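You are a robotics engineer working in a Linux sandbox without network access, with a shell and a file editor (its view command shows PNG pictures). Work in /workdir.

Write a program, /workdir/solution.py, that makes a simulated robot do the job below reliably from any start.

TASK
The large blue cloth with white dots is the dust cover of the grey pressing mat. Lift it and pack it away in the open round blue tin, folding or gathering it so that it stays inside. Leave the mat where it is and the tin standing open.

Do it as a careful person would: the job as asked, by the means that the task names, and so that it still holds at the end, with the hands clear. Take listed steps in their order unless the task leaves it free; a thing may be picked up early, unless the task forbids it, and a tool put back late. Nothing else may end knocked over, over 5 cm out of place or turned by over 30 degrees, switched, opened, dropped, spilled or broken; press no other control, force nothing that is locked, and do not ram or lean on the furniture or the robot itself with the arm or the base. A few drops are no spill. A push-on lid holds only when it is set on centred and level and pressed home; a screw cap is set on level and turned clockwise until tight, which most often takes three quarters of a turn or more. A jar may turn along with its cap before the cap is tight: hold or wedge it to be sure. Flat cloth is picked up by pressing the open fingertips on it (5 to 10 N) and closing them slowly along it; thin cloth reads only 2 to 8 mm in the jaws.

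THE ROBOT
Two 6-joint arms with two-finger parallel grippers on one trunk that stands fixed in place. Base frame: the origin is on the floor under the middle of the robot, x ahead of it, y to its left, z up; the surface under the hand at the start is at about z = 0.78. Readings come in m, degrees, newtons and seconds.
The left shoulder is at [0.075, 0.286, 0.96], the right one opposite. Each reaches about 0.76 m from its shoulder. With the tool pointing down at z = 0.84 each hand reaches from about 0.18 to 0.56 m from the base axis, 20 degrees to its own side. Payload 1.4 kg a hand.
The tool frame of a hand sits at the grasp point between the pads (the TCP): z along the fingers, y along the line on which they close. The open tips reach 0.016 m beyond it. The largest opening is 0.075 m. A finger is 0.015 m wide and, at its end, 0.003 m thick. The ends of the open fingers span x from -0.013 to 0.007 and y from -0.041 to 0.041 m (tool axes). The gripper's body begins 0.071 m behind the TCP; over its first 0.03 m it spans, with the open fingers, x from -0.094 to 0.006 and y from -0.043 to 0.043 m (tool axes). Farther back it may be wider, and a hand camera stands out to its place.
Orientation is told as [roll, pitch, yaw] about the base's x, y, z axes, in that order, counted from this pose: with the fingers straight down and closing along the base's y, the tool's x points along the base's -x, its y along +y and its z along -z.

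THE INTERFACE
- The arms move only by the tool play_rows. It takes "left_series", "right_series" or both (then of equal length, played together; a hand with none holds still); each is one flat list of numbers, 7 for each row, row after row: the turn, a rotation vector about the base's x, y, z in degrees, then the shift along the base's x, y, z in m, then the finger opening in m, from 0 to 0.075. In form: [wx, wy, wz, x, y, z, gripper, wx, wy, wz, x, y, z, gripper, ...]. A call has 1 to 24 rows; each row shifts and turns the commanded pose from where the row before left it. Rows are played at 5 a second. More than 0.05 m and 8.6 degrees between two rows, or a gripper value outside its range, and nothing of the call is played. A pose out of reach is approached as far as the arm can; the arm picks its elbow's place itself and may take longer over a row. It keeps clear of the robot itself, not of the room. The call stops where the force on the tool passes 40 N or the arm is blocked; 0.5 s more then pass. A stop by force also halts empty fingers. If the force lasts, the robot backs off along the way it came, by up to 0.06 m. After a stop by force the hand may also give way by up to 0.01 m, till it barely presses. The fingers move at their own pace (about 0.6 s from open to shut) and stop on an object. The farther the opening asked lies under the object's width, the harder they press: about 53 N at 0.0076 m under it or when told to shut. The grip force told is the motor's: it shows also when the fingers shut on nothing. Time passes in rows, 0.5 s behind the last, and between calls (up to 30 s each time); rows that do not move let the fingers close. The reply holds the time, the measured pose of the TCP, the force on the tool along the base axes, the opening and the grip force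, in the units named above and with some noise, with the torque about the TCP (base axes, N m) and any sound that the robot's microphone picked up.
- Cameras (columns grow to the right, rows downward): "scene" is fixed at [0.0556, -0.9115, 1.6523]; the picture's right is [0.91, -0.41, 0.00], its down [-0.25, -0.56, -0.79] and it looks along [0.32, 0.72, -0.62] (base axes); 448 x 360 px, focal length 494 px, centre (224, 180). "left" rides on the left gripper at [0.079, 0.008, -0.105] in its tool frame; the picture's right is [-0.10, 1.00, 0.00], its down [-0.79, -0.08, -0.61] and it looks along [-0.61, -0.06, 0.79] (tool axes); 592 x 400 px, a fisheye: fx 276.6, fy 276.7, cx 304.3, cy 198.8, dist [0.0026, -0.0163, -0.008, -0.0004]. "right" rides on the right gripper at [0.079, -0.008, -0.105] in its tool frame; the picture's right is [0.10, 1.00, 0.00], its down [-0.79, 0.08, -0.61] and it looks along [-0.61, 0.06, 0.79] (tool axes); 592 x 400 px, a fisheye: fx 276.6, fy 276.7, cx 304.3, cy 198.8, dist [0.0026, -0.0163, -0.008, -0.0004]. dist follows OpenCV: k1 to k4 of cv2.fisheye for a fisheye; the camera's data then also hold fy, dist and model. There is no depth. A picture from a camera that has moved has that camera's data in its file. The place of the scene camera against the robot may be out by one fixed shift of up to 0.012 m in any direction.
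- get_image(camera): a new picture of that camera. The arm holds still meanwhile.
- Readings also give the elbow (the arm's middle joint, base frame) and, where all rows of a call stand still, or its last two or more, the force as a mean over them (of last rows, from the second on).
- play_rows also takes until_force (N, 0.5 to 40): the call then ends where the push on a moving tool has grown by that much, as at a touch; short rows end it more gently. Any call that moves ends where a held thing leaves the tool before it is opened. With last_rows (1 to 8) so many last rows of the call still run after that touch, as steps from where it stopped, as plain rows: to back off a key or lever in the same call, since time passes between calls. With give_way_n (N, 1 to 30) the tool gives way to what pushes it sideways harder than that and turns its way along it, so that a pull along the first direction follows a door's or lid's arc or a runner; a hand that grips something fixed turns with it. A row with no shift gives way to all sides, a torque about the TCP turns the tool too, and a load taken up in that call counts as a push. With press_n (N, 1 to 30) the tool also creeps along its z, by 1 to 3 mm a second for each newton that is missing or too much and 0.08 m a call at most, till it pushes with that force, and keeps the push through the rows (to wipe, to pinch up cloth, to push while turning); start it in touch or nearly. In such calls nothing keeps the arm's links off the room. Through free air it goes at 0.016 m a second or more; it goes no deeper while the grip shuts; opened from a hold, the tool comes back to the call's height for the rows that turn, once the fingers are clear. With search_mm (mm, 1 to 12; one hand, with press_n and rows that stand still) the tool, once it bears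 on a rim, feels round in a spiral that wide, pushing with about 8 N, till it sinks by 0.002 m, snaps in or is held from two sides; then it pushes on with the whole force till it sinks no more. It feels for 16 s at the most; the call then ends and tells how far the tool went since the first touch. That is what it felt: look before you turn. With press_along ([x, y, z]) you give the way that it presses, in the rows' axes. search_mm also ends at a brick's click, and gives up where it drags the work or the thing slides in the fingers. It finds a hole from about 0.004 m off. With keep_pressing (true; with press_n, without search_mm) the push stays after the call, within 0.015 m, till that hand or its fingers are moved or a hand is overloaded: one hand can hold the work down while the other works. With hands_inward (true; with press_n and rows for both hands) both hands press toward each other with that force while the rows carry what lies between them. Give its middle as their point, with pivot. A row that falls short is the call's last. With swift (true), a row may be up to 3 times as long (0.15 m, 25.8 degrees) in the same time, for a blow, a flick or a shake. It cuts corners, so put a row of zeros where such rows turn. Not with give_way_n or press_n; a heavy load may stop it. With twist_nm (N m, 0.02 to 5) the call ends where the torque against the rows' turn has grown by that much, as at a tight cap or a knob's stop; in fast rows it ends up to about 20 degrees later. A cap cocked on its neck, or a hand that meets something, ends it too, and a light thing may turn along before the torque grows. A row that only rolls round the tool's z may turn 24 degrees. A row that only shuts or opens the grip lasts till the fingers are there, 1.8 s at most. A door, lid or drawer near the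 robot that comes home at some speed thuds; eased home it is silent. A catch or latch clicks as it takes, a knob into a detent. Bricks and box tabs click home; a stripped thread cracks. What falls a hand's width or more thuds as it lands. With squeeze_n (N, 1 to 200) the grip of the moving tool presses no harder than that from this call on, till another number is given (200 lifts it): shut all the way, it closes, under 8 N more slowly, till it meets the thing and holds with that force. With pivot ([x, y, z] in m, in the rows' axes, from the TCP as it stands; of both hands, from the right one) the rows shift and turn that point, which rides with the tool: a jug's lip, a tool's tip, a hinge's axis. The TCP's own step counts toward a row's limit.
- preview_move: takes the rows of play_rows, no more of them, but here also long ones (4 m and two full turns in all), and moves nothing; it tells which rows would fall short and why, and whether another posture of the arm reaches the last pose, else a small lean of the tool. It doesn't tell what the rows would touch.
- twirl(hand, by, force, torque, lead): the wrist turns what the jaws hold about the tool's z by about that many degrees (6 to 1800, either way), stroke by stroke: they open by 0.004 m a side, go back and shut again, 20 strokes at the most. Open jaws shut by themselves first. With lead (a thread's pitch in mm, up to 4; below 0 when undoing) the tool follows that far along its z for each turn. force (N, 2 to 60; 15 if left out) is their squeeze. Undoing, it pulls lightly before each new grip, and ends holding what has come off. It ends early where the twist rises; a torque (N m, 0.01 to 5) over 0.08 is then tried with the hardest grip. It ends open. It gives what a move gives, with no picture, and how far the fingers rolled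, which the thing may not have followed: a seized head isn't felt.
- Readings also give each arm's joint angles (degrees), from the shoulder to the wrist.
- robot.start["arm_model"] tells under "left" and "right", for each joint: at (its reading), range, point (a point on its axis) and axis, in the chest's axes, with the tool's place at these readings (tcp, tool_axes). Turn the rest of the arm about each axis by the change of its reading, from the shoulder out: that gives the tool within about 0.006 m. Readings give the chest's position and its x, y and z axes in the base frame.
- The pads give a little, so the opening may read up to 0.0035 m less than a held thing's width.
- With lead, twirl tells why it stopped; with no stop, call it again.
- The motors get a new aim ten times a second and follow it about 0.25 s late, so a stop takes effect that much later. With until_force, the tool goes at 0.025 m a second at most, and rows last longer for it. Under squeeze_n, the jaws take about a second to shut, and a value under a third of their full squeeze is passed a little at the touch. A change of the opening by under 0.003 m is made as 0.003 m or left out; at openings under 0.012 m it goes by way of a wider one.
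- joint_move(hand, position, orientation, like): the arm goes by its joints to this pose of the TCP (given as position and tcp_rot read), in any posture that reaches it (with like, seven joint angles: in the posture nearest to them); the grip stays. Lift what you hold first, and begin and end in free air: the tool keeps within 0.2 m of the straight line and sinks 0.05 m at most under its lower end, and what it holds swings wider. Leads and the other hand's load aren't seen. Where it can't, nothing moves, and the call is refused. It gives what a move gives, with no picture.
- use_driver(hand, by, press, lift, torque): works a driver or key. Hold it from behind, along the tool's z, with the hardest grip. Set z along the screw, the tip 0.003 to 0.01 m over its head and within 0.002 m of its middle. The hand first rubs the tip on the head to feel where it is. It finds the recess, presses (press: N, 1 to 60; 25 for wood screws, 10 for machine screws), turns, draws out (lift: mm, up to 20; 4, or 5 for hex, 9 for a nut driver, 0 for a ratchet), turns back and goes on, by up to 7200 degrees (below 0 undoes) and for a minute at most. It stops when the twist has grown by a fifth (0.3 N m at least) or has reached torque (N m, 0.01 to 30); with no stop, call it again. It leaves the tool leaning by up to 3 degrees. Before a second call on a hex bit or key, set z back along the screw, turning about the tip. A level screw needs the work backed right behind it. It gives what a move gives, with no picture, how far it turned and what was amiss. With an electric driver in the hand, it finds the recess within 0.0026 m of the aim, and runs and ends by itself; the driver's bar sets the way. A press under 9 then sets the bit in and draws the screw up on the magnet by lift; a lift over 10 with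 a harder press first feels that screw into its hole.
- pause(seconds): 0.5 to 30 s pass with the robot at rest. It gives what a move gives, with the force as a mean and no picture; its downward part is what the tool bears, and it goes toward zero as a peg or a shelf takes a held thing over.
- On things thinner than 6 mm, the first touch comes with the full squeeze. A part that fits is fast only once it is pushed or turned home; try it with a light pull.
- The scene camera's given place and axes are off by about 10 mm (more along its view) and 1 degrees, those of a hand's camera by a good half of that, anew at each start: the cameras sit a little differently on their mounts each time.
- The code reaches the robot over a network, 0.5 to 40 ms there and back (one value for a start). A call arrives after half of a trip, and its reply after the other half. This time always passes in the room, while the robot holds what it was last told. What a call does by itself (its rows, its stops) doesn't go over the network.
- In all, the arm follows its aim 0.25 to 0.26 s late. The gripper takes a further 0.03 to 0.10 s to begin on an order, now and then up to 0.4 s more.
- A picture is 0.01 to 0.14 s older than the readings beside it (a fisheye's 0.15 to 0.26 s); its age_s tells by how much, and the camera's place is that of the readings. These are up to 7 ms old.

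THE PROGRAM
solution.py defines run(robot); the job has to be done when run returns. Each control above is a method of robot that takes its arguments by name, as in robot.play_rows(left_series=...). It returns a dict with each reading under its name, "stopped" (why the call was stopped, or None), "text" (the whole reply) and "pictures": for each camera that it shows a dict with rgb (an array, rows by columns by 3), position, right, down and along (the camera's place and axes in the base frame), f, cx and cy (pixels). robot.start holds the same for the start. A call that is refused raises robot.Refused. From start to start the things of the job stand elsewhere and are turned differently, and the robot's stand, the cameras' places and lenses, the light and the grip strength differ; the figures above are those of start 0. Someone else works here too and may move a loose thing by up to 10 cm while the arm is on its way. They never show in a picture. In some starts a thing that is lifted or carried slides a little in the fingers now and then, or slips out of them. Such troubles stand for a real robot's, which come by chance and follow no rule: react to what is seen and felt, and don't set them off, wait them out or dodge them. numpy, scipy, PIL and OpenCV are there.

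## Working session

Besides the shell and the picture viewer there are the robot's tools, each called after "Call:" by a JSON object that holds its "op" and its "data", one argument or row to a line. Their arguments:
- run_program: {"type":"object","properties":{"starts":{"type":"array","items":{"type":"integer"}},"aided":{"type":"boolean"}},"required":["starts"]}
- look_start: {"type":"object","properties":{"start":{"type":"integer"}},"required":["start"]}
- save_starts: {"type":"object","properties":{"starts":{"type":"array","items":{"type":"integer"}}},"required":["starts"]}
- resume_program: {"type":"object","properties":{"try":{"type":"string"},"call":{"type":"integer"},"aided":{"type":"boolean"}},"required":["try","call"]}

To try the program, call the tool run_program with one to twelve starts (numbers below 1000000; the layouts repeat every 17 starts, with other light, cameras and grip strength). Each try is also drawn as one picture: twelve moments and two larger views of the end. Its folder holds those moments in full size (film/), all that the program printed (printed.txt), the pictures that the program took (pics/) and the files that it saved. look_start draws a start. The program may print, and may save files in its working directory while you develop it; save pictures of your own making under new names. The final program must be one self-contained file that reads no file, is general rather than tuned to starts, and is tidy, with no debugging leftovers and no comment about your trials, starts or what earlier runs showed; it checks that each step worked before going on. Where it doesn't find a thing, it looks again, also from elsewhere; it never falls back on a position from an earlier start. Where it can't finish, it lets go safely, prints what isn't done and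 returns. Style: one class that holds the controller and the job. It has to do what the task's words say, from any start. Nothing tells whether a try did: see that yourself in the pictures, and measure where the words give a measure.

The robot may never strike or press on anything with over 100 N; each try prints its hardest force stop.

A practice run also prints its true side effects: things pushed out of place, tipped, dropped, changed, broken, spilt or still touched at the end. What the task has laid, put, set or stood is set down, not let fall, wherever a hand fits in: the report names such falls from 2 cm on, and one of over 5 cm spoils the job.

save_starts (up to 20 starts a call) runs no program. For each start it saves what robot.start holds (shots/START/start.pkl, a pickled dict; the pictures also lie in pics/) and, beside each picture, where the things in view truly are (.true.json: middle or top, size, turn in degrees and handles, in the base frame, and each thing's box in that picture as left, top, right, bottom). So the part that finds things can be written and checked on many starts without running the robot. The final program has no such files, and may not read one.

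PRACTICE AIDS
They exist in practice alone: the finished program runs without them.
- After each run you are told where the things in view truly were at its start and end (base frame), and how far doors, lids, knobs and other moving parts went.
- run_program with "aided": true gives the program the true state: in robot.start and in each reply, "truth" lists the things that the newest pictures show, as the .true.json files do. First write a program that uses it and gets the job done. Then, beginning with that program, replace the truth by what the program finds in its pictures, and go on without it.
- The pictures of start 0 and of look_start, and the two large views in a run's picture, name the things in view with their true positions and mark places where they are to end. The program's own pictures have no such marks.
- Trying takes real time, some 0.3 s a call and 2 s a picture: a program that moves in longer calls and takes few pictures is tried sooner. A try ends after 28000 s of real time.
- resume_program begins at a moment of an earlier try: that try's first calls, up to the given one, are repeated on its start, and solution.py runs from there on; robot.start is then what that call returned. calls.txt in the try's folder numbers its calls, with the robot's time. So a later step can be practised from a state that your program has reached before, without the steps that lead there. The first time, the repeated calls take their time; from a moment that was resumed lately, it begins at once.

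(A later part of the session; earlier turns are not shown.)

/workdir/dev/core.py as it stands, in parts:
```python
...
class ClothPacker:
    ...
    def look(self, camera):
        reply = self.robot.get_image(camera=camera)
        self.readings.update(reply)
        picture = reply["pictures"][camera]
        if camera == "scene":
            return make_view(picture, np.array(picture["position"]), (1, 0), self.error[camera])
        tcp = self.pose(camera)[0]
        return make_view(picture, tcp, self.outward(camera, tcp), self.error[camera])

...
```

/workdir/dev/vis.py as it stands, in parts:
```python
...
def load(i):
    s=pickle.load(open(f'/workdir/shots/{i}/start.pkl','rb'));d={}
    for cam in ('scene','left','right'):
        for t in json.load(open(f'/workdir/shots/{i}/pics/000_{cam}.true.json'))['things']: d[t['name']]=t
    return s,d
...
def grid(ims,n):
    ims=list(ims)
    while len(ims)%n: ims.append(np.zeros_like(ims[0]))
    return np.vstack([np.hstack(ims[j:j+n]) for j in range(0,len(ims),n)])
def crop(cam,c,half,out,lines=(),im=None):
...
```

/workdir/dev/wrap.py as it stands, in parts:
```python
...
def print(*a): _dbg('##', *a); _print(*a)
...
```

View /workdir/dev/o.png

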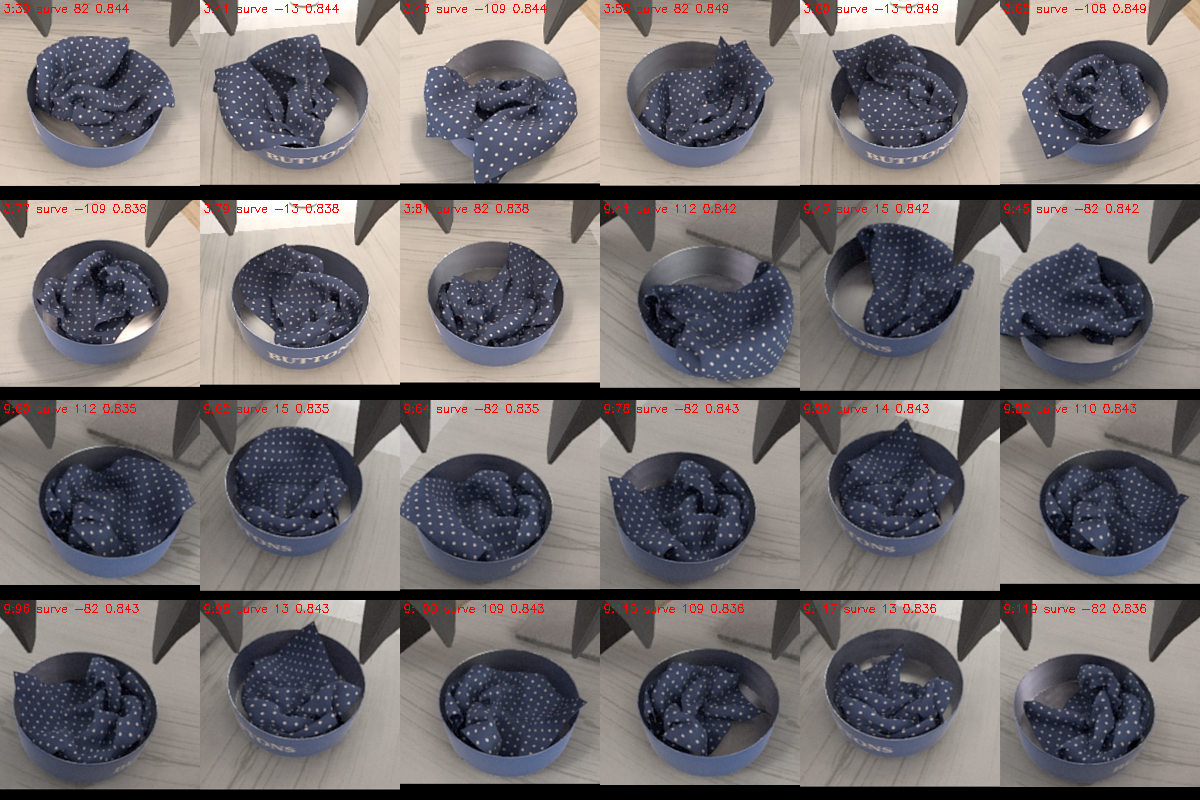

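```bash
cd /workdir && python3 - <<'P'
import pickle,numpy as np
L=pickle.load(open('runs/012_start9/log.pkl','rb'))
for i in (53,68,70,86,88,104):
    print(i,L[i][0],'|',L[i][1]['text'][:420].replace('\n',' ; '),'\n')
for i in (64,75,82,93,100,119):
    r=L[i][1]['truth'];t=np.array(r['biscuit tin']['centre']);c=np.array(r['dotted tie cloth']['own_corners'])
    print(i,t,r['biscuit tin']['tilt'],[(round(float(np.hypot(*(p-t)[:2])),3),round(float(np.degrees(np.arctan2(*(p-t)[1::-1])))),float(p[2])) for p in c])
P
sed -n '84,92p' runs/012_start9/calls.txt | cut -c1-200; ls runs/012_start9/film
```

```text
53 set_grip<tuck | t: 106.2 ; left_position: [0.2429, 0.0892, 1.0492] ; left_tcp_rot: [-0.2, -49.6, -48.9] ; left_contact_force: [-0.2, -0.7, -0.3] ; left_mean force: [0.54, -0.33, 0.41] ; left_ft_torque: [-0.03, 0.03, 0.02] ; left_opening: 0.0749 ; left_finger_force: 0.0 ; left_joint angles: [48.9, -32.4, 0.0, 123.4, 39.4, 89.8, 0.0] ; left_elbow: [-0.02, 0.391, 1.1831] ; right_position: [0.4663, -0.1752, 0.8134] ; right_tcp_rot: [0.8, -18.3, -13.0] ; right_ 

68 set_grip<tuck | t: 135.2 ; left_position: [0.2429, 0.0892, 1.0492] ; left_tcp_rot: [-0.2, -49.6, -48.9] ; left_contact_force: [0.7, 0.0, -0.4] ; left_mean force: [0.42, -0.35, 0.34] ; left_ft_torque: [-0.02, 0.0, 0.02] ; left_opening: 0.0749 ; left_finger_force: 0.0 ; left_joint angles: [48.9, -32.4, 0.0, 123.4, 39.4, 89.8, 0.0] ; left_elbow: [-0.02, 0.391, 1.1831] ; right_position: [0.5233, -0.1778, 0.8074] ; right_tcp_rot: [0.2, -18.4, 20.4] ; right_cont 

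70 tuck | t: 137.9 ; left_position: [0.2429, 0.0892, 1.0493] ; left_tcp_rot: [-0.2, -49.6, -48.9] ; left_contact_force: [0.2, -0.5, 0.7] ; left_ft_torque: [0.02, 0.01, 0.03] ; left_opening: 0.0749 ; left_finger_force: 0.2 ; left_joint angles: [48.9, -32.4, 0.0, 123.4, 39.4, 89.8, 0.0] ; left_elbow: [-0.02, 0.391, 1.1831] ; right_position: [0.478, -0.1948, 0.8253] ; right_tcp_rot: [0.0, -20.1, 19.9] ; right_contact_force: [1.4, 1.3, -0.9] ; right_ft_t 

86 set_grip<tuck | t: 173.8 ; left_position: [0.2429, 0.0892, 1.0494] ; left_tcp_rot: [-0.1, -49.6, -49.0] ; left_contact_force: [0.5, -0.2, 0.3] ; left_mean force: [0.21, -0.27, 0.25] ; left_ft_torque: [0.0, 0.04, 0.01] ; left_opening: 0.0749 ; left_finger_force: 0.1 ; left_joint angles: [48.9, -32.4, 0.0, 123.4, 39.4, 89.8, 0.0] ; left_elbow: [-0.0201, 0.3921, 1.183] ; right_position: [0.4921, -0.195, 0.8072] ; right_tcp_rot: [0.4, -18.4, 15.2] ; right_cont 

88 tuck | t: 176.4 ; left_position: [0.2429, 0.0892, 1.0494] ; left_tcp_rot: [-0.1, -49.6, -49.0] ; left_contact_force: [1.1, -1.1, 0.1] ; left_ft_torque: [0.0, 0.07, -0.02] ; left_opening: 0.0749 ; left_finger_force: 0.0 ; left_joint angles: [48.9, -32.4, 0.0, 123.4, 39.4, 89.8, -0.1] ; left_elbow: [-0.0201, 0.3921, 1.183] ; right_position: [0.4547, -0.2055, 0.8311] ; right_tcp_rot: [0.1, -22.0, 15.1] ; right_contact_force: [6.1, 2.7, -0.2] ; right_ 

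104 set_grip<tuck | t: 208.0 ; left_position: [0.2429, 0.0892, 1.0495] ; left_tcp_rot: [-0.1, -49.7, -49.0] ; left_contact_force: [0.8, -0.8, 0.1] ; left_mean force: [0.22, -0.24, 0.15] ; left_ft_torque: [0.04, 0.03, -0.02] ; left_opening: 0.0749 ; left_finger_force: 0.1 ; left_joint angles: [48.9, -32.4, 0.0, 123.4, 39.3, 89.8, -0.1] ; left_elbow: [-0.0201, 0.3921, 1.183] ; right_position: [0.4749, -0.2031, 0.8072] ; right_tcp_rot: [0.9, -18.7, 4.5] ; right_c 

64 [ 0.499 -0.192  0.805] 0 [(0.028, 135, 0.787), (0.056, -123, 0.785), (0.061, -103, 0.786), (0.087, 26, 0.811)]
75 [ 0.468 -0.206  0.805] 0 [(0.028, 138, 0.788), (0.056, -123, 0.785), (0.06, -104, 0.787), (0.074, 13, 0.843)]
82 [ 0.468 -0.206  0.805] 0 [(0.028, 138, 0.788), (0.056, -123, 0.785), (0.06, -104, 0.787), (0.074, 13, 0.843)]
93 [ 0.449 -0.212  0.805] 0 [(0.032, 139, 0.788), (0.057, -126, 0.785), (0.064, -109, 0.784), (0.071, 6, 0.843)]
100 [ 0.449 -0.212  0.805] 0 [(0.032, 139, 0.788), (0.057, -126, 0.785), (0.064, -109, 0.784), (0.071, 6, 0.843)]
119 [ 0.446 -0.213  0.805] 0 [(0.05, 151, 0.785), (0.056, -127, 0.785), (0.064, -105, 0.785), (0.063, 11, 0.809)]
84 160.2 s get_image
85 162.7 s play_rows
86 173.8 s play_rows
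87 174.8 s play_rows
88 176.4 s play_rows
89 177.3 s play_rows
90 178.3 s play_rows
91 179.6 s play_rows
92 182.6 s play_rows
00_0s.png
01_14s.png
02_27s.png
03_43s.png
04_68s.png
05_84s.png
06_97s.png
07_121s.png
08_146s.png
09_184s.png
10_208s.png
11_237s.png
```

```bash
cd /workdir && python3 - <<'P'
import sys,pickle,cv2,numpy as np
sys.path.insert(0,'dev')
from vis import *
L=pickle.load(open('runs/012_start9/log.pkl','rb'))
ims=[]
for i in (60,64,78,82,96,100):
    r=L[i][1];t=np.array(r['truth']['biscuit tin']['centre'])+[0.06,0.015,0.02]
    o=crop(r['pictures']['right'],t,55,330)[::-1,::-1];o=(255*(o/255.)**0.55).astype(np.uint8).copy();cv2.putText(o,str(i),(3,14),0,0.5,(0,0,255),1);ims.append(o)
cv2.imwrite('dev/o.png',grid(ims,3))
P
```

```text
(no output)
```

View /workdir/dev/o.png

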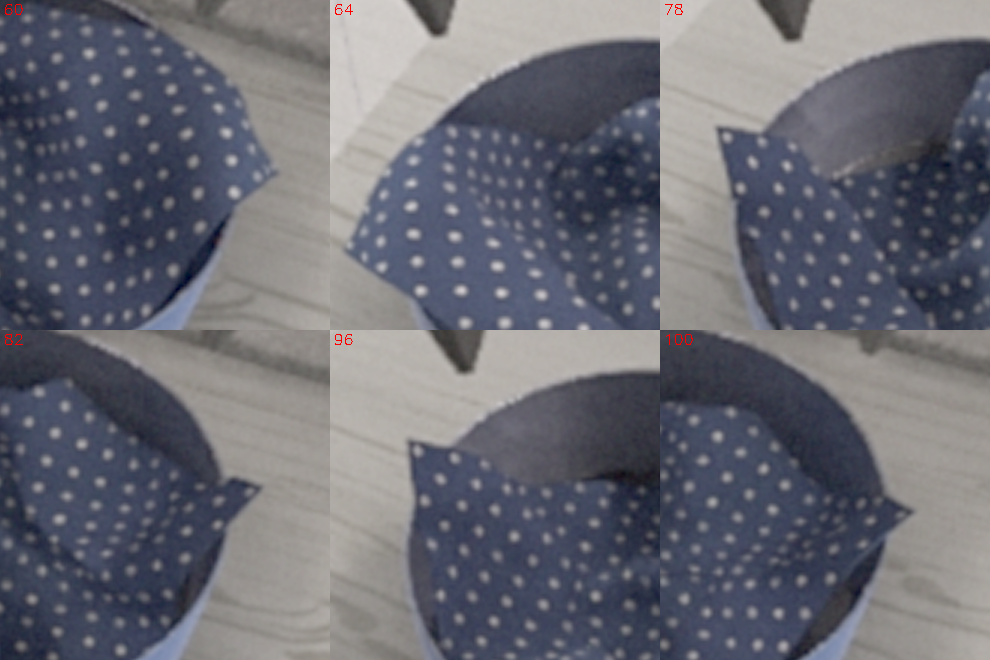

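```bash
cd /workdir && wc -l dev/core.py && cat dev/core.py
```

```text
658 dev/core.py
"""Pack the dotted cloth away in the open round tin.

One hand pinches the cloth in its middle, lifts it and lowers it into the tin on a
spiral, so that the rim sweeps the corners inward. The other hand's camera watches the
tin and the hanging cloth from the side. The rim is then inspected from three sides,
and whatever cloth still lies on it is drawn in.
"""
from types import SimpleNamespace

import cv2
import numpy as np
from scipy.ndimage import uniform_filter1d
from scipy.spatial.transform import Rotation

# Sizes and heights, in m.
TABLE = 0.78
CLOTH_LEVEL = TABLE + 0.014
TIN_RADIUS = 0.068
TIN_HEIGHT = 0.05
RIM = TABLE + TIN_HEIGHT
CLEAR = RIM + 0.07              # TCP height at which the fingers pass over the tin
HIGHEST = 1.17
FARTHEST = 0.615                # farthest pinch, from the arm's own base axis
SPIRAL = 0.03                   # radius on which the cloth is lowered
OPEN = 0.075
WORK_AREA = (0.16, 0.86, -0.72, 0.72)
CELL = 0.004

# The arm in its own vertical plane.
SHOULDER = (0.02, 0.96)
UPPER_ARM, FOREARM = 0.264, 0.252
WRIST_TO_TCP, TCP_OFFSET = 0.24, 0.044
FINGERS_DOWN = np.diag([-1.0, 1.0, -1.0])

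BLUE = 0.28                     # least blueness of cloth and tin
GOOD_FIT = 0.55                 # least score of a tin that counts as seen
HIDDEN = 0.45                   # score of a part of the tin that the cloth hides
FILLED = 0.3                    # least share of the tin's inside that packed cloth covers
RIM_POINTS = 72

# How far a camera's height (m) and lean (rad) may be from what is known of them.
UNCALIBRATED, CALIBRATED, STANDING = (0.01, 0.06), (0.003, 0.015), (1e-4, 1e-4)


class Setback(Exception):
    """A step did not work out."""


def unit(vector):
    return vector / max(np.linalg.norm(vector), 1e-9)


def circle(count):
    angle = np.linspace(0, 2 * np.pi, count, endpoint=False)
    return np.c_[np.cos(angle), np.sin(angle), np.zeros(count)]


def least_tilt(radius, height, roll=0.0):
    """Least outward tilt of the tool (degrees) that leaves elbow and wrist some room."""
    tilt = np.radians(np.arange(0, 75, 0.25))
    offset = TCP_OFFSET * np.cos(np.radians(roll))
    out = radius - SHOULDER[0] - WRIST_TO_TCP * np.sin(tilt) + offset * np.cos(tilt)
    up = height - SHOULDER[1] + WRIST_TO_TCP * np.cos(tilt) + offset * np.sin(tilt)
    span = np.hypot(out, up)
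    bend = (span ** 2 + FOREARM ** 2 - UPPER_ARM ** 2) / (2 * span * FOREARM)
    forearm_slope = np.arctan2(up, out) - np.arccos(np.clip(bend, -1, 1))
    possible = (span < 0.503) & (forearm_slope < tilt)
    return np.degrees(tilt[np.argmax(possible)] if possible.any() else tilt[-1])


# ---- Pictures

def dot_distance(light, blue):
    """For each pixel, how many pixels away the nearest white dot on blue is."""
    smooth = cv2.GaussianBlur(light, (0, 0), 1.0)
    xx, yy, xy = (cv2.Sobel(smooth, -1, *order) / 4 for order in ((2, 0), (0, 2), (1, 1)))
    least_curvature = -(xx + yy) / 2 - np.hypot((xx - yy) / 2, xy)
    dots = (least_curvature > 0.04) & (cv2.blur(blue, (7, 7)) > 0.25)
    return cv2.distanceTransform((~dots).astype(np.uint8), cv2.DIST_L2, 5)


def make_view(picture, pivot, heading, error):
    """A picture with its colour maps.

    The true camera differs from the told one by `error`: a shift of the scene (x, y, z)
    and a lean about `pivot`, round the level direction `heading` and across it.
    """
    rgb = cv2.GaussianBlur(picture["rgb"].astype(np.float32), (0, 0), 0.8)
    rows, columns = np.indices(rgb.shape[:2])
    valid = np.ones(rgb.shape[:2], bool)
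    if picture.get("model") == "fisheye":
        valid = np.hypot(columns - picture["cx"], rows - picture["cy"]) < 1.04 * picture["f"]
    log = np.log(rgb + 8)
    light = log.mean(axis=2)
    tint = log - light[..., None]
    tint -= np.median(tint[valid & (light >= np.median(light[valid]))], axis=0)
    blue = np.minimum(tint[..., 2] - tint[..., 0], 1.4 * (tint[..., 2] - tint[..., 1]))
    blue[(rgb.min(axis=2) > 180) | ~valid] = 0
    return SimpleNamespace(
        picture=picture, light=light, blue=blue, to_dot=dot_distance(light, blue), valid=valid,
        pivot=pivot, error=error.copy(), position=np.array(picture["position"], float),
        axes=np.array([picture[key] for key in ("right", "down", "along")], float),
        lean_axes=np.array([[heading[0], heading[1], 0], [-heading[1], heading[0], 0]]))


def lean_matrix(view, error):
    return Rotation.from_rotvec(error[..., 3:] @ view.lean_axes).as_matrix()


def project(view, points, error=None):
    """Pixels of base-frame points; with rows of `error`, one row of points for each."""
    error = view.error if error is None else error
    told = (points + error[..., None, :3] - view.pivot) @ lean_matrix(view, error) + view.pivot
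    x, y, z = np.moveaxis((told - view.position) @ view.axes.T, -1, 0)
    lens = view.picture
    if lens.get("model") == "fisheye":
        off_axis = np.hypot(x, y) + 1e-9
        angle = np.minimum(np.arctan2(off_axis, z), 1.5)
        scale = angle * np.polyval([*lens["dist"][::-1], 1], angle ** 2) / off_axis
    else:
        scale = 1 / np.maximum(z, 1e-3)
    return np.stack([lens["cx"] + lens["f"] * scale * x,
                     lens["cy"] + lens.get("fy", lens["f"]) * scale * y], axis=-1).astype(np.float32)


def sample(view, image, points, error=None):
    """Values of `image` at a 2-D array of points; NaN outside the picture."""
    return cv2.remap(image, project(view, points, error), None, cv2.INTER_LINEAR,
                     borderMode=cv2.BORDER_CONSTANT, borderValue=(np.nan,) * 4)


def pixels_per_metre(view, place):
    return view.picture["f"] / np.linalg.norm(view.position - [*place, RIM])


def table_grid(cell, height):
    x, y = np.meshgrid(np.arange(*WORK_AREA[:2], cell), np.arange(*WORK_AREA[2:], cell), indexing="ij")
    return np.dstack([x, y, np.full(x.shape, height)])


# ---- Finding the tin

def feature_maps(view, scale, gap):
    """Lightness, blueness and dottedness, blurred for edges sampled `gap` m to each side."""
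    dotted = (view.to_dot < 0.006 * scale).astype(np.float32)
    maps = cv2.GaussianBlur(np.dstack([0.7 * view.light, view.blue, dotted]), (0, 0), 0.5 * gap * scale)
    maps[~view.valid] = np.nan
    return maps


def tin_scores(view, maps, places, errors, gap):
    """How well tins at `places` explain the outline, near rim and blue wall (up to 1)."""
    outward = circle(48)
    feet = np.c_[places, np.full(len(places), TABLE)]

    def ring(radius, height):
        return sample(view, maps, feet[:, None] + outward * radius + [0, 0, height], errors)

    def blueness(values):
        return np.clip(values[..., 1] / 0.4, 0, 1)

    def unless_hidden(score, values):
        return np.nan_to_num(score + (HIDDEN - score) * values[..., 2], nan=0.1)

    facing = (view.position - feet) @ outward.T - TIN_RADIUS
    near, wall_shows = facing > 0.012, facing > 0.04
    past_rim, within_rim = ring(TIN_RADIUS + gap, TIN_HEIGHT), ring(TIN_RADIUS - gap, TIN_HEIGHT)
    outside = np.where(near[..., None], ring(TIN_RADIUS + gap, 0), past_rim)
    inside = np.where(near[..., None], ring(TIN_RADIUS - gap, 0), within_rim)
    wall = ring(TIN_RADIUS, TIN_HEIGHT / 2)
    step = outside - inside
    outline = np.tanh(np.maximum(step[..., 0] - step[..., 1], 0) / 0.3) - 0.5 * blueness(outside) ** 2
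    rim = np.tanh(np.linalg.norm((past_rim - within_rim)[..., :2], axis=-1) / 0.3) * blueness(past_rim)
    total = (unless_hidden(outline, inside) + unless_hidden(rim, past_rim) * near
             + unless_hidden(blueness(wall), wall) * wall_shows)
    return total.sum(axis=1) / (len(outward) + near.sum(axis=1) + wall_shows.sum(axis=1))


def fit_tin(view, guess, doubt):
    """Fit the tin near `guess`, with the camera's height and lean free by `doubt`."""
    random = np.random.default_rng(0)
    spread = np.array([0.015, 0.015, doubt[0], doubt[1], doubt[1]])
    arm = view.position - view.pivot
    turn = lean_matrix(view, view.error)

    def decode(trials):
        # A trial's first two numbers fix a line of sight; a lean slides the tin along it.
        errors = view.error + np.c_[np.zeros((len(trials), 2)), trials[:, 2:]]
        rims = np.c_[trials[:, :2], np.full(len(trials), RIM)]
        sight = (rims + view.error[:3] - view.pivot) @ turn - arm
        turns = lean_matrix(view, errors)
        eyes, sight = turns @ arm + view.pivot - errors[:, :3], np.einsum("nij,nj->ni", turns, sight)
        return (eyes + sight * ((RIM - eyes[:, 2]) / np.minimum(sight[:, 2], -0.01))[:, None])[:, :2], errors

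    mean, covariance = np.array([*guess, 0, 0, 0]), np.diag(spread ** 2)
    scale = pixels_per_metre(view, guess)
    for gap in np.maximum([0.01, 0.006, 0.003, 0.0015], 1.2 / scale):
        maps = feature_maps(view, scale, gap)
        for _ in range(5):
            trials = random.multivariate_normal(mean, covariance, 300)
            scores = tin_scores(view, maps, *decode(trials), gap)
            scores -= 0.004 * ((trials / spread)[:, 2:] ** 2).sum(axis=1)
            best = trials[np.argsort(-scores)[:40]]
            covariance = 0.3 * covariance + 0.7 * (best - mean).T @ (best - mean) / len(best)
            mean = best.mean(axis=0)
        covariance *= 1.5
    places, errors = decode(mean[None])
    return SimpleNamespace(place=places[0], error=errors[0],
                           score=tin_scores(view, maps, places, errors, gap)[0])


def locate_tin(view, doubt, guess=None):
    """A good fit of the tin near `guess` or else anywhere on the work area, or None."""
    if guess is not None:
        fit = fit_tin(view, guess, doubt)
        if fit.score > GOOD_FIT:
            return fit
    places = table_grid(0.01, TABLE)[..., :2].reshape(-1, 2)
    scores = tin_scores(view, feature_maps(view, 500, 0.01), places, view.error, 0.01)
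    fits = []
    for _ in range(3):
        peak = places[np.argmax(scores)]
        scores[np.linalg.norm(places - peak, axis=1) < TIN_RADIUS] = 0
        fits.append(fit_tin(view, peak, doubt))
    best = max(fits, key=lambda fit: fit.score)
    return best if best.score > GOOD_FIT else None


# ---- Finding the cloth

def blue_mask(view, tin=None, margin=0.0):
    """1 on blue things with their dots, other than the tin; NaN outside the lens."""
    mask = cv2.morphologyEx((view.blue > BLUE).astype(np.uint8), cv2.MORPH_CLOSE, np.ones((5, 5)))
    if tin is not None:
        foot = circle(60) * (TIN_RADIUS + margin) + [*tin, TABLE]
        pixels = project(view, np.r_[foot, foot + [0, 0, TIN_HEIGHT]])
        cv2.fillConvexPoly(mask, cv2.convexHull(np.rint(pixels).astype(np.int32)), 0)
    return np.where(view.valid, mask, np.nan).astype(np.float32)


def blue_share(view, centre, radius):
    """Share of the visible part of a level disc that is blue."""
    radii = radius * np.sqrt(np.linspace(0.02, 1, 12))
    values = sample(view, blue_mask(view), np.asarray(centre) + radii[:, None, None] * circle(24))
    seen = np.isfinite(values)
    return values[seen].mean() if seen.any() else 0.0


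def cloth_on_table(view, tin):
    """The largest blue patch beside the tin: its cells and their depth within it, or None."""
    grid = table_grid(CELL, CLOTH_LEVEL)
    blue = sample(view, blue_mask(view, tin, 0.008), grid) > 0.5
    count, labels, stats, _ = cv2.connectedComponentsWithStats(blue.astype(np.uint8))
    if count < 2:
        return None
    patch = labels == 1 + np.argmax(stats[1:, cv2.CC_STAT_AREA])
    depth = cv2.distanceTransform(patch.astype(np.uint8), cv2.DIST_L2, 3) * CELL
    return SimpleNamespace(cells=grid[patch][:, :2], depth=depth[patch]) if depth.max() > 0.02 else None


def hanging_length(view, grasp, tin):
    """How far the cloth hangs below the point `grasp` in a side view; 0 if none does."""
    across = np.cross(unit((grasp - view.position) * [1, 1, 0]), [0, 0, 1])
    drops, sideways = np.arange(0, 0.42, CELL), np.arange(-0.14, 0.14, CELL)
    sheet = grasp + drops[:, None, None] * [0, 0, -1] + sideways[:, None] * across
    blue = sample(view, blue_mask(view, tin, 0.004), sheet) > 0.5
    _, labels = cv2.connectedComponents(blue.astype(np.uint8))
    at_hand = np.unique(labels[drops < 0.09][:, np.abs(sideways) < 0.07])
    rows = np.isin(labels, at_hand[at_hand > 0]).any(axis=1)
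    return drops[rows].max() if rows.any() else 0.0


def round_the_rim(view, tin):
    """All round the rim: the distance (m) to the nearest dot, and whether cloth juts beyond it."""
    ring = circle(RIM_POINTS)[None]
    to_dot = sample(view, view.to_dot, ring * (TIN_RADIUS - 0.001) + [*tin, RIM - 0.002])[0]
    to_dot = np.nan_to_num(to_dot) / pixels_per_metre(view, tin)
    beyond = sample(view, blue_mask(view, tin, 0.003), ring * (TIN_RADIUS + 0.006) + [*tin, RIM])[0]
    return to_dot, (beyond > 0.5) & (to_dot < 0.012)


def overhanging_side(sightings):
    """Direction of the middle of the longest stretch of rim that has cloth on it, or None.

    Cloth on the rim hides it in every view; cloth within leaves it bare in at least one.
    """
    to_dot, juts = np.max([round_the_rim(*sighting) for sighting in sightings], axis=0)
    covered = (uniform_filter1d(np.minimum(to_dot, 0.01), 3, mode="wrap") < 0.0045) | (juts > 0)
    if not covered.any():
        return None
    sides = circle(RIM_POINTS)[:, :2]
    return sides[np.argmax(np.exp(8 * sides @ sides.T) @ covered)]


class ClothPacker:
    """Controller of both arms, and the job."""

    def __init__(self, robot):
        self.robot = robot
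        self.readings = dict(robot.start)
        hands = ("left", "right")
        self.base = {hand: np.array(robot.start["arm_model"][hand]["point"][0][:2]) for hand in hands}
        self.aim = {hand: self.pose(hand) for hand in hands}
        self.angles = {hand: (0.0, 0.0) for hand in hands}
        self.grip = {hand: OPEN for hand in hands}
        self.error = {camera: np.zeros(5) for camera in (*hands, "scene")}
        self.watcher, self.worker = hands
        self.tin = None
        self.picked_at = None

    # ---- Moving

    def pose(self, hand):
        turn = Rotation.from_euler("xyz", self.readings[hand + "_tcp_rot"], degrees=True)
        return np.array(self.readings[hand + "_position"]), turn.as_matrix() @ FINGERS_DOWN

    def outward(self, hand, place):
        return unit(place[:2] - self.base[hand])

    def ahead(self, roll):
        """The level direction in which the working hand faces at the tin, at this roll."""
        outward = self.outward(self.worker, self.tin)
        return Rotation.from_euler("z", roll, degrees=True).apply([*outward, 0])[:2]

    def radius(self, hand, place):
        return np.linalg.norm(place[..., :2] - self.base[hand], axis=-1)

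    def attitude(self, hand, point, tilt, roll):
        """Tool axes: facing outward, rolled, tilted ahead, and tilted outward as reach needs."""
        x, y = self.outward(hand, point)
        needed = least_tilt(self.radius(hand, point), point[2], roll) - tilt * np.cos(np.radians(roll))
        arm = Rotation.from_euler("ZY", [np.degrees(np.arctan2(y, x)), -max(needed, 0)], degrees=True)
        return (arm * Rotation.from_euler("ZY", [roll, -tilt], degrees=True)).as_matrix() @ FINGERS_DOWN

    def play(self, hand, rows):
        for first in range(0, len(rows), 24):
            series = [float(value) for row in rows[first:first + 24] for value in row]
            try:
                reply = self.robot.play_rows(**{hand + "_series": series})
                self.readings.update(reply)
                trouble = reply["stopped"] or ("out of reach" in reply["text"] and "out of reach")
            except self.robot.Refused as refusal:
                trouble = str(refusal)
            if trouble:
                self.aim[hand] = self.pose(hand)
                raise Setback(f"the {hand} hand's move ended early: {trouble}")

    def follow(self, hand, waypoints, rest=0):
        """Pass through (point, tilt, roll) waypoints, then stand for `rest` rows."""
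        point, axes = self.aim[hand]
        rows = []
        for next_point, tilt, roll in waypoints:
            next_axes = self.attitude(hand, next_point, tilt, roll)
            turn = Rotation.from_matrix(next_axes @ axes.T).as_rotvec(degrees=True)
            shift = next_point - point
            count = int(max(np.linalg.norm(shift) / 0.049, np.linalg.norm(turn) / 8.4)) + 1
            rows += [[*(turn / count), *(shift / count), self.grip[hand]]] * count
            point, axes = next_point, next_axes
        self.aim[hand], self.angles[hand] = (point, axes), waypoints[-1][1:]
        self.play(hand, rows + [[0] * 6 + [self.grip[hand]]] * rest)

    def move(self, hand, place, height, tilt=0.0, roll=0.0, step=0.04, rest=0):
        """Go in a straight line, by `step` a row."""
        start = np.array([*self.aim[hand][0], *self.angles[hand]])
        change = np.array([*place, height, tilt, roll]) - start
        count = int(max(np.linalg.norm(change[:3]) / step, abs(change[3]) / 6, abs(change[4]) / 7)) + 1
        stages = [start + change * index / count for index in range(1, count + 1)]
        self.follow(hand, [(stage[:3], stage[3], stage[4]) for stage in stages], rest)

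    def rise(self, height=CLEAR):
        point = self.aim[self.worker][0]
        if point[2] < height:
            self.move(self.worker, point[:2], height, *self.angles[self.worker], step=0.025)

    def set_grip(self, *openings):
        self.grip[self.worker] = openings[-1]
        self.play(self.worker, [[0] * 6 + [opening] for opening in openings])

    # ---- Looking

    def look(self, camera):
        reply = self.robot.get_image(camera=camera)
        self.readings.update(reply)
        picture = reply["pictures"][camera]
        if camera == "scene":
            return make_view(picture, np.array(picture["position"]), (1, 0), self.error[camera])
        tcp = self.pose(camera)[0]
        return make_view(picture, tcp, self.outward(camera, tcp), self.error[camera])

    def sweep(self):
        """Views of the work area from ever other places."""
        yield self.look("scene")
        hand = self.worker
        for inward in (20, -20, 50):
            azimuth = np.radians(inward) * -np.sign(self.base[hand][1])
            self.rise()
            place = self.base[hand] + 0.24 * np.array([np.cos(azimuth), np.sin(azimuth)])
            self.move(hand, place, 1.03, tilt=15, rest=2)
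            yield self.look(hand)
        yield self.look(self.watcher)
        yield self.look("scene")

    def find_tin(self):
        for view in self.sweep():
            fit = locate_tin(view, UNCALIBRATED if view.picture.get("model") == "fisheye" else CALIBRATED)
            if fit:
                self.tin = fit.place
                return
        raise Setback("the tin is nowhere to be seen")

    def view_tin(self, roll):
        """A view of the tin from close above, and the tin's place as that view shows it."""
        hand = self.worker
        self.grip[hand] = OPEN
        for _ in range(4):
            self.rise()
            self.move(hand, self.tin - 0.04 * self.ahead(roll), RIM + 0.1, tilt=20, roll=roll, rest=2)
            view = self.look(hand)
            calibrated = self.error[hand].any()
            fit = locate_tin(view, CALIBRATED if calibrated else UNCALIBRATED, self.tin)
            if fit and np.linalg.norm(fit.place - self.tin) < 0.025:
                view.error = self.error[hand] = fit.error
                return view, fit.place
            if fit:
                self.tin = fit.place
            elif calibrated and blue_share(view, [*self.tin, RIM], TIN_RADIUS) > 0.5:
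                return view, self.tin
            else:
                self.find_tin()
        raise Setback("the tin can't be measured from above")

    def survey(self):
        """View the tin from three sides; the mean place is free of the camera's own offset."""
        for _ in range(3):
            first = 100 if self.angles[self.worker][1] > 0 else -100
            sightings = [self.view_tin(roll) for roll in (first, 0, -first)]
            places = np.array([place for _, place in sightings])
            if np.linalg.norm(places - places.mean(axis=0), axis=1).max() < 0.022:
                self.tin = places.mean(axis=0)
                return sightings
        raise Setback("the tin does not stay in its place")

    def post_watcher(self):
        """Aim the other hand's camera at the tin and match it to the working hand's measure."""
        hand = self.watcher
        for height in (1.05, 1.08, 1.02):
            self.move(hand, self.base[hand] + 0.28 * self.outward(hand, self.tin), height, tilt=50, rest=2)
            self.survey()
            self.error[hand] = np.zeros(5)
            fit = locate_tin(self.look(hand), UNCALIBRATED)
            if fit and np.linalg.norm(fit.place - self.tin) < 0.08:
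                self.error[hand] = fit.error + [*(fit.place - self.tin), 0, 0, 0]
                return
        raise Setback("the tin can't be seen from the side")

    def tin_has_moved(self):
        """Check the tin's place from the side, and take over a new one."""
        fit = locate_tin(self.look(self.watcher), STANDING, self.tin)
        moved = fit is not None and np.linalg.norm(fit.place - self.tin) > 0.012
        if moved:
            self.tin = fit.place
        return moved

    def find_cloth(self):
        """Map the cloth that lies outside the tin, from a place that shows all of it."""
        hand = self.worker
        for view in self.sweep():
            patch = cloth_on_table(view, self.tin)
            for _ in range(3):
                if patch is None:
                    break
                expected = patch.cells.mean(axis=0)
                radius = np.clip(self.radius(hand, expected) - 0.2, 0.2, 0.5)
                self.move(hand, self.base[hand] + radius * self.outward(hand, expected), 1.01, tilt=24, rest=2)
                patch = cloth_on_table(self.look(hand), self.tin)
                if patch is not None and np.linalg.norm(patch.cells.mean(axis=0) - expected) < 0.06:
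                    return patch
        raise Setback("the cloth is nowhere to be seen")

    def holds_cloth(self):
        if self.readings[self.worker + "_opening"] > 0.001:
            return True
        under_tips = self.pose(self.worker)[0] - [0, 0, 0.03]
        return blue_share(self.look(self.worker), under_tips, 0.012) > 0.4

    # ---- The job

    def pinch(self, place):
        """Press the open fingertips on the cloth and close them slowly."""
        hand = self.worker
        tilt = max(10, least_tilt(self.radius(hand, place), RIM))
        self.grip[hand] = OPEN
        self.move(hand, place, CLEAR - 0.02, tilt, rest=1)
        if blue_share(self.look(hand), [*place, CLOTH_LEVEL], 0.025) < 0.4:
            raise Setback("the cloth is not under the fingers")
        # The joints are soft: an aim some way under the surface makes the push.
        self.move(hand, place, TABLE + 0.005, tilt, step=0.015, rest=1)
        self.move(hand, place, np.clip(self.pose(hand)[0][2] - 0.035, TABLE - 0.02, TABLE), tilt, rest=1)
        self.picked_at = place
        self.set_grip(0.06, 0.045, 0.03, 0.015, 0.0)

    def pick(self):
        """Take the cloth from the table, near its middle."""
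        hand = self.worker
        patch = self.find_cloth()
        middle = patch.cells.mean(axis=0)
        cost = (np.linalg.norm(patch.cells - middle, axis=1)
                + 5 * np.maximum(0.02 - patch.depth, 0)
                + 5 * np.maximum(0.135 - np.linalg.norm(patch.cells - self.tin, axis=1), 0)
                + 20 * np.maximum(self.radius(hand, patch.cells) - FARTHEST - 0.012, 0))
        spot = patch.cells[np.argmin(cost)]
        if self.radius(hand, spot) > FARTHEST + 0.03:
            raise Setback("the cloth is out of reach")
        radius = min(self.radius(hand, spot) - 0.012, FARTHEST)
        self.pinch(self.base[hand] + radius * self.outward(hand, spot))

    def lift(self):
        """Raise the cloth until it hangs clear of the rim's level; return the hand's height."""
        hand = self.worker
        outward = self.outward(hand, self.picked_at)
        place = self.base[hand] + min(self.radius(hand, self.picked_at), 0.56) * outward
        self.move(hand, (place + self.picked_at) / 2, CLEAR, *self.angles[hand], step=0.02)
        height = RIM + 0.21
        while True:
            self.move(hand, place, height, tilt=20, step=0.03, rest=2)
            if not self.holds_cloth():
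                raise Setback("the cloth is not in the fingers")
            grasp = self.pose(hand)[0]
            short = RIM + 0.01 - (grasp[2] - hanging_length(self.look(self.watcher), grasp, self.tin))
            if short <= 0 or height >= HIGHEST:
                return height
            height = min(height + short + 0.01, HIGHEST)

    def circle_down(self, top, bottom):
        """One turn round the tin's axis."""
        points = [np.array([*(self.tin - SPIRAL * self.ahead(360 * part)), top + (bottom - top) * part])
                  for part in np.arange(1, 13) / 12]
        self.follow(self.worker, [(point, 8.0, 0.0) for point in points])

    def wind_in(self, top):
        """Lower the cloth on a spiral; begin it anew if the tin has been moved."""
        levels = np.linspace(top, RIM + 0.02, int((top - RIM) / 0.03) + 1)
        for _ in range(3):
            self.tin_has_moved()
            self.move(self.worker, self.tin - SPIRAL * self.ahead(0), top, tilt=8, step=0.025)
            for upper, lower in zip(levels, levels[1:]):
                if self.tin_has_moved():
                    self.rise(top)
                    break
                self.circle_down(upper, lower)
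                if not self.holds_cloth():
                    raise Setback("the cloth has slipped out of the fingers")
            else:
                return
        raise Setback("the tin does not stay in its place")

    def set_down(self):
        hand = self.worker
        middle = self.tin - 0.008 * self.ahead(0)
        self.move(hand, middle, RIM + 0.015, tilt=8, step=0.02)
        self.move(hand, middle, TABLE + 0.025, tilt=8, step=0.012)
        self.set_grip(0.03)
        self.picked_at = None
        self.rise()

    def reach_in(self, offset, height, roll, opening):
        """Lower the fingers into the tin, tilted so that their wedges stand evenly on the tips."""
        hand = self.worker
        self.grip[hand] = opening
        self.move(hand, self.tin - 0.008 * self.ahead(roll) + offset, CLEAR, 17, roll)
        if self.tin_has_moved():
            raise Setback("the tin has been moved")
        self.move(hand, self.aim[hand][0][:2], height, 17, roll, step=0.018, rest=1)

    def pat(self, roll):
        """Push the folds down with the open fingertips."""
        self.reach_in(0, TABLE + 0.022, roll, 0.055)
        self.rise()

    def tuck(self, side):
        """Pinch the cloth inside the wall and draw it across, so that its overhang follows."""
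        hand = self.worker
        roll = (np.degrees(np.arctan2(side @ self.ahead(90), side @ self.ahead(0))) + 90) % 180 - 90
        self.reach_in(0.03 * side, TABLE + 0.012, roll, 0.04)
        self.set_grip(0.025, 0.012, 0.0)
        across = self.aim[hand][0][:2] - 0.058 * side
        self.rise(TABLE + 0.045)
        self.move(hand, across, TABLE + 0.045, *self.angles[hand], step=0.012)
        self.move(hand, across, TABLE + 0.025, *self.angles[hand], step=0.012)
        self.set_grip(0.03)
        self.rise()
        self.pat(roll - 80 if roll > 0 else roll + 80)

    def let_go(self):
        """Lay down what the hand still holds where it was taken, open the hand and raise it."""
        hand = self.worker
        if self.picked_at is not None and self.holds_cloth():
            self.rise(RIM + 0.21)
            self.move(hand, self.picked_at, self.aim[hand][0][2], tilt=10, step=0.025)
            self.move(hand, self.picked_at, TABLE + 0.045, tilt=10, step=0.015)
        self.picked_at = None
        self.set_grip(0.04)
        self.rise()

    def prepare(self):
        self.find_tin()
        if self.radius(self.watcher, self.tin) < self.radius(self.worker, self.tin):
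            self.watcher, self.worker = self.worker, self.watcher
        self.post_watcher()

    def carry_in(self):
        self.pick()
        self.wind_in(self.lift())
        self.set_down()
        self.pat(80)

    def pack(self):
        """Look at the tin and do what is still missing, until nothing is."""
        for _ in range(12):
            sightings = self.survey()
            filled = np.mean([blue_share(view, [*place, TABLE + 0.025], 0.05) for view, place in sightings])
            side = overhanging_side(sightings)
            if filled < FILLED:
                self.carry_in()
            elif side is not None:
                self.tuck(side)
            else:
                return
        raise Setback("some of the cloth stays on the rim")

    def withdraw(self):
        hand = self.worker
        self.let_go()
        self.move(hand, self.base[hand] + [0.24, 0], 1.02, tilt=10)

    def attempt(self, step, tries):
        """Run a step until it works, letting go after each setback; return what is amiss."""
        problem = None
        for _ in range(tries):
            try:
                if problem is not None:
                    self.let_go()
                step()
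                return None
            except Setback as setback:
                print(f"{step.__name__}: {setback}")
                problem = setback
        return problem

    def run(self):
        problem = self.attempt(self.prepare, 3) or self.attempt(self.pack, 8)
        self.attempt(self.withdraw, 3)
        print(f"Not done: the cloth is not packed in the tin ({problem})." if problem
              else "The cloth is packed in the tin.")


def run(robot):
    ClothPacker(robot).run()
```

```bash
cd /workdir && cat dev/wrap.py dev/build.sh dev/h_bad.py; ls runs | tail -20; ls runs/012_start9
```

```text
# ================= development wrapper =================
import pickle as _pk, sys as _sys, traceback as _tb
np.set_printoptions(precision=4, suppress=True, linewidth=200)
_LOG, _DBG, _T = [], [], {}
def _dbg(*a): _DBG.append(' '.join(str(x) for x in a))
def _caller():
    f = _sys._getframe(2); names = []
    while f:
        if isinstance(f.f_locals.get('self'), ClothPacker) and f.f_code.co_name not in ('play','follow','move','look','attempt','run','pack'): names.append(f.f_code.co_name)
        f = f.f_back
    return '<'.join(names[:2])
class _Proxy:
    def __init__(s, r): s.r = r; s.start = dict(r.start); s.start.setdefault('arm_model', {h: {'point': [[0.06, y]]} for h, y in (('left', 0.3), ('right', -0.3))}); s.Refused = r.Refused; s.st = {}; s.keep(r.start, 'start')
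    def keep(s, rep, tag):
        s.st.update(rep)
        for t in rep.get('truth', []): _T[t['name']] = t
        _LOG.append((tag, dict(s.st, pictures=rep['pictures'], truth=dict(_T))))
    def get_image(s, **k):
        rep = s.r.get_image(**k); s.keep(rep, 'pic:' + _caller())
        if 'dotted tie cloth' in _T and 'biscuit tin' in _T:
            t = _T['dotted tie cloth']; c = np.array(t['own_corners']); tin = _T['biscuit tin']['centre'][:2]
            _dbg(len(_LOG)-1, '  pic', k['camera'], 'cloth', t['centre'], 'top', t['top_z'], *[f"({np.hypot(*(p[:2]-tin)):.3f} {p[2]:.3f})" for p in c], 'tin', tin, _T['biscuit tin']['yaw'])
        else: _dbg(len(_LOG)-1, '  pic', k['camera'])
        return rep
    def play_rows(s, **k):
        rep = s.r.play_rows(**k); tag = _caller(); s.keep(rep, tag); h = 'left' if 'left_series' in k else 'right'
        _dbg(len(_LOG)-1, f"{tag:22s} {h[0]} t={rep['t']:.1f} p={np.array(rep[h+'_position'])} e={np.round((np.array(rep[h+'_position'])-s.job.aim[h][0])*1000)} rot={rep[h+'_tcp_rot']} F={rep[h+'_contact_force']} op={rep[h+'_opening']} ff={rep[h+'_finger_force']}", rep['stopped'] or '')
        return rep
def _trace(name, show):
    f = globals()[name]
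    def g(*a, **k):
        r = f(*a, **k); _dbg('     ', name, show(r)); return r
    globals()[name] = g
def _showfit(r):
    e = f" err={np.round((r.place-_T['biscuit tin']['centre'][:2])*1000)}" if 'biscuit tin' in _T else ''
    return f"{r.place}{e} dz={r.error[2]*1000:.0f} lean={np.degrees(r.error[3:]).round(1)} score={r.score:.2f}"
_trace('fit_tin', _showfit)
_trace('cloth_on_table', lambda r: r and f"{r.cells.mean(0)} area={len(r.cells)*CELL**2:.4f}")
for _n in ('blue_share', 'hanging_length'): _trace(_n, lambda r: f'{r:.3f}')
_trace('round_the_rim', lambda r: ''.join('#' if j else str(min(int(x*1000),9)) for x,j in zip(*r)))
_trace('overhanging_side', lambda r: r is not None and round(np.degrees(np.arctan2(r[1],r[0]))))
_print = print
def print(*a): _dbg('##', *a); _print(*a)
Job = ClothPacker
#HOOK
def run(robot):
    p = _Proxy(robot); p.job = Job(p)
    try: p.job.run()
    except Exception: _dbg(_tb.format_exc()); raise
    finally:
        _pk.dump(_LOG, open('log.pkl', 'wb')); open('dbg.txt', 'w').write('\n'.join(_DBG) + '\n')
#!/bin/bash
cd /workdir
python3 - "$1" <<'P'
import sys
w=open('dev/wrap.py').read()
if sys.argv[1]: w=w.replace('#HOOK',open(sys.argv[1]).read())
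open('solution.py','w').write(open('dev/core.py').read()+w)
P
python3 -c "import solution"
class Job(ClothPacker):
    first = True
    def wind_in(self, top):
        if not self.first: return super().wind_in(top)
        self.first = False; h = self.worker
        a=np.random.default_rng(int(_T['biscuit tin']['centre'][0]*1e4)).uniform(0,6.28)
        off=0.035*np.array([np.cos(a),np.sin(a)]); _dbg('off',off)
        self.move(h, self.tin+off, top, tilt=8, step=0.025, rest=3)
        self.move(h, self.tin+off, RIM+0.04, tilt=8, step=0.012)
010_start1
010_start10
010_start12
010_start13
010_start16
010_start3
010_start4
010_start5
010_start6
010_start7
010_start8
010_start9
011_start10
011_start13
011_start4
011_start6
012_start12
012_start13
012_start3
012_start9
calls.txt
dbg.txt
film
film.png
log.pkl
pics
printed.txt
solution.py
```

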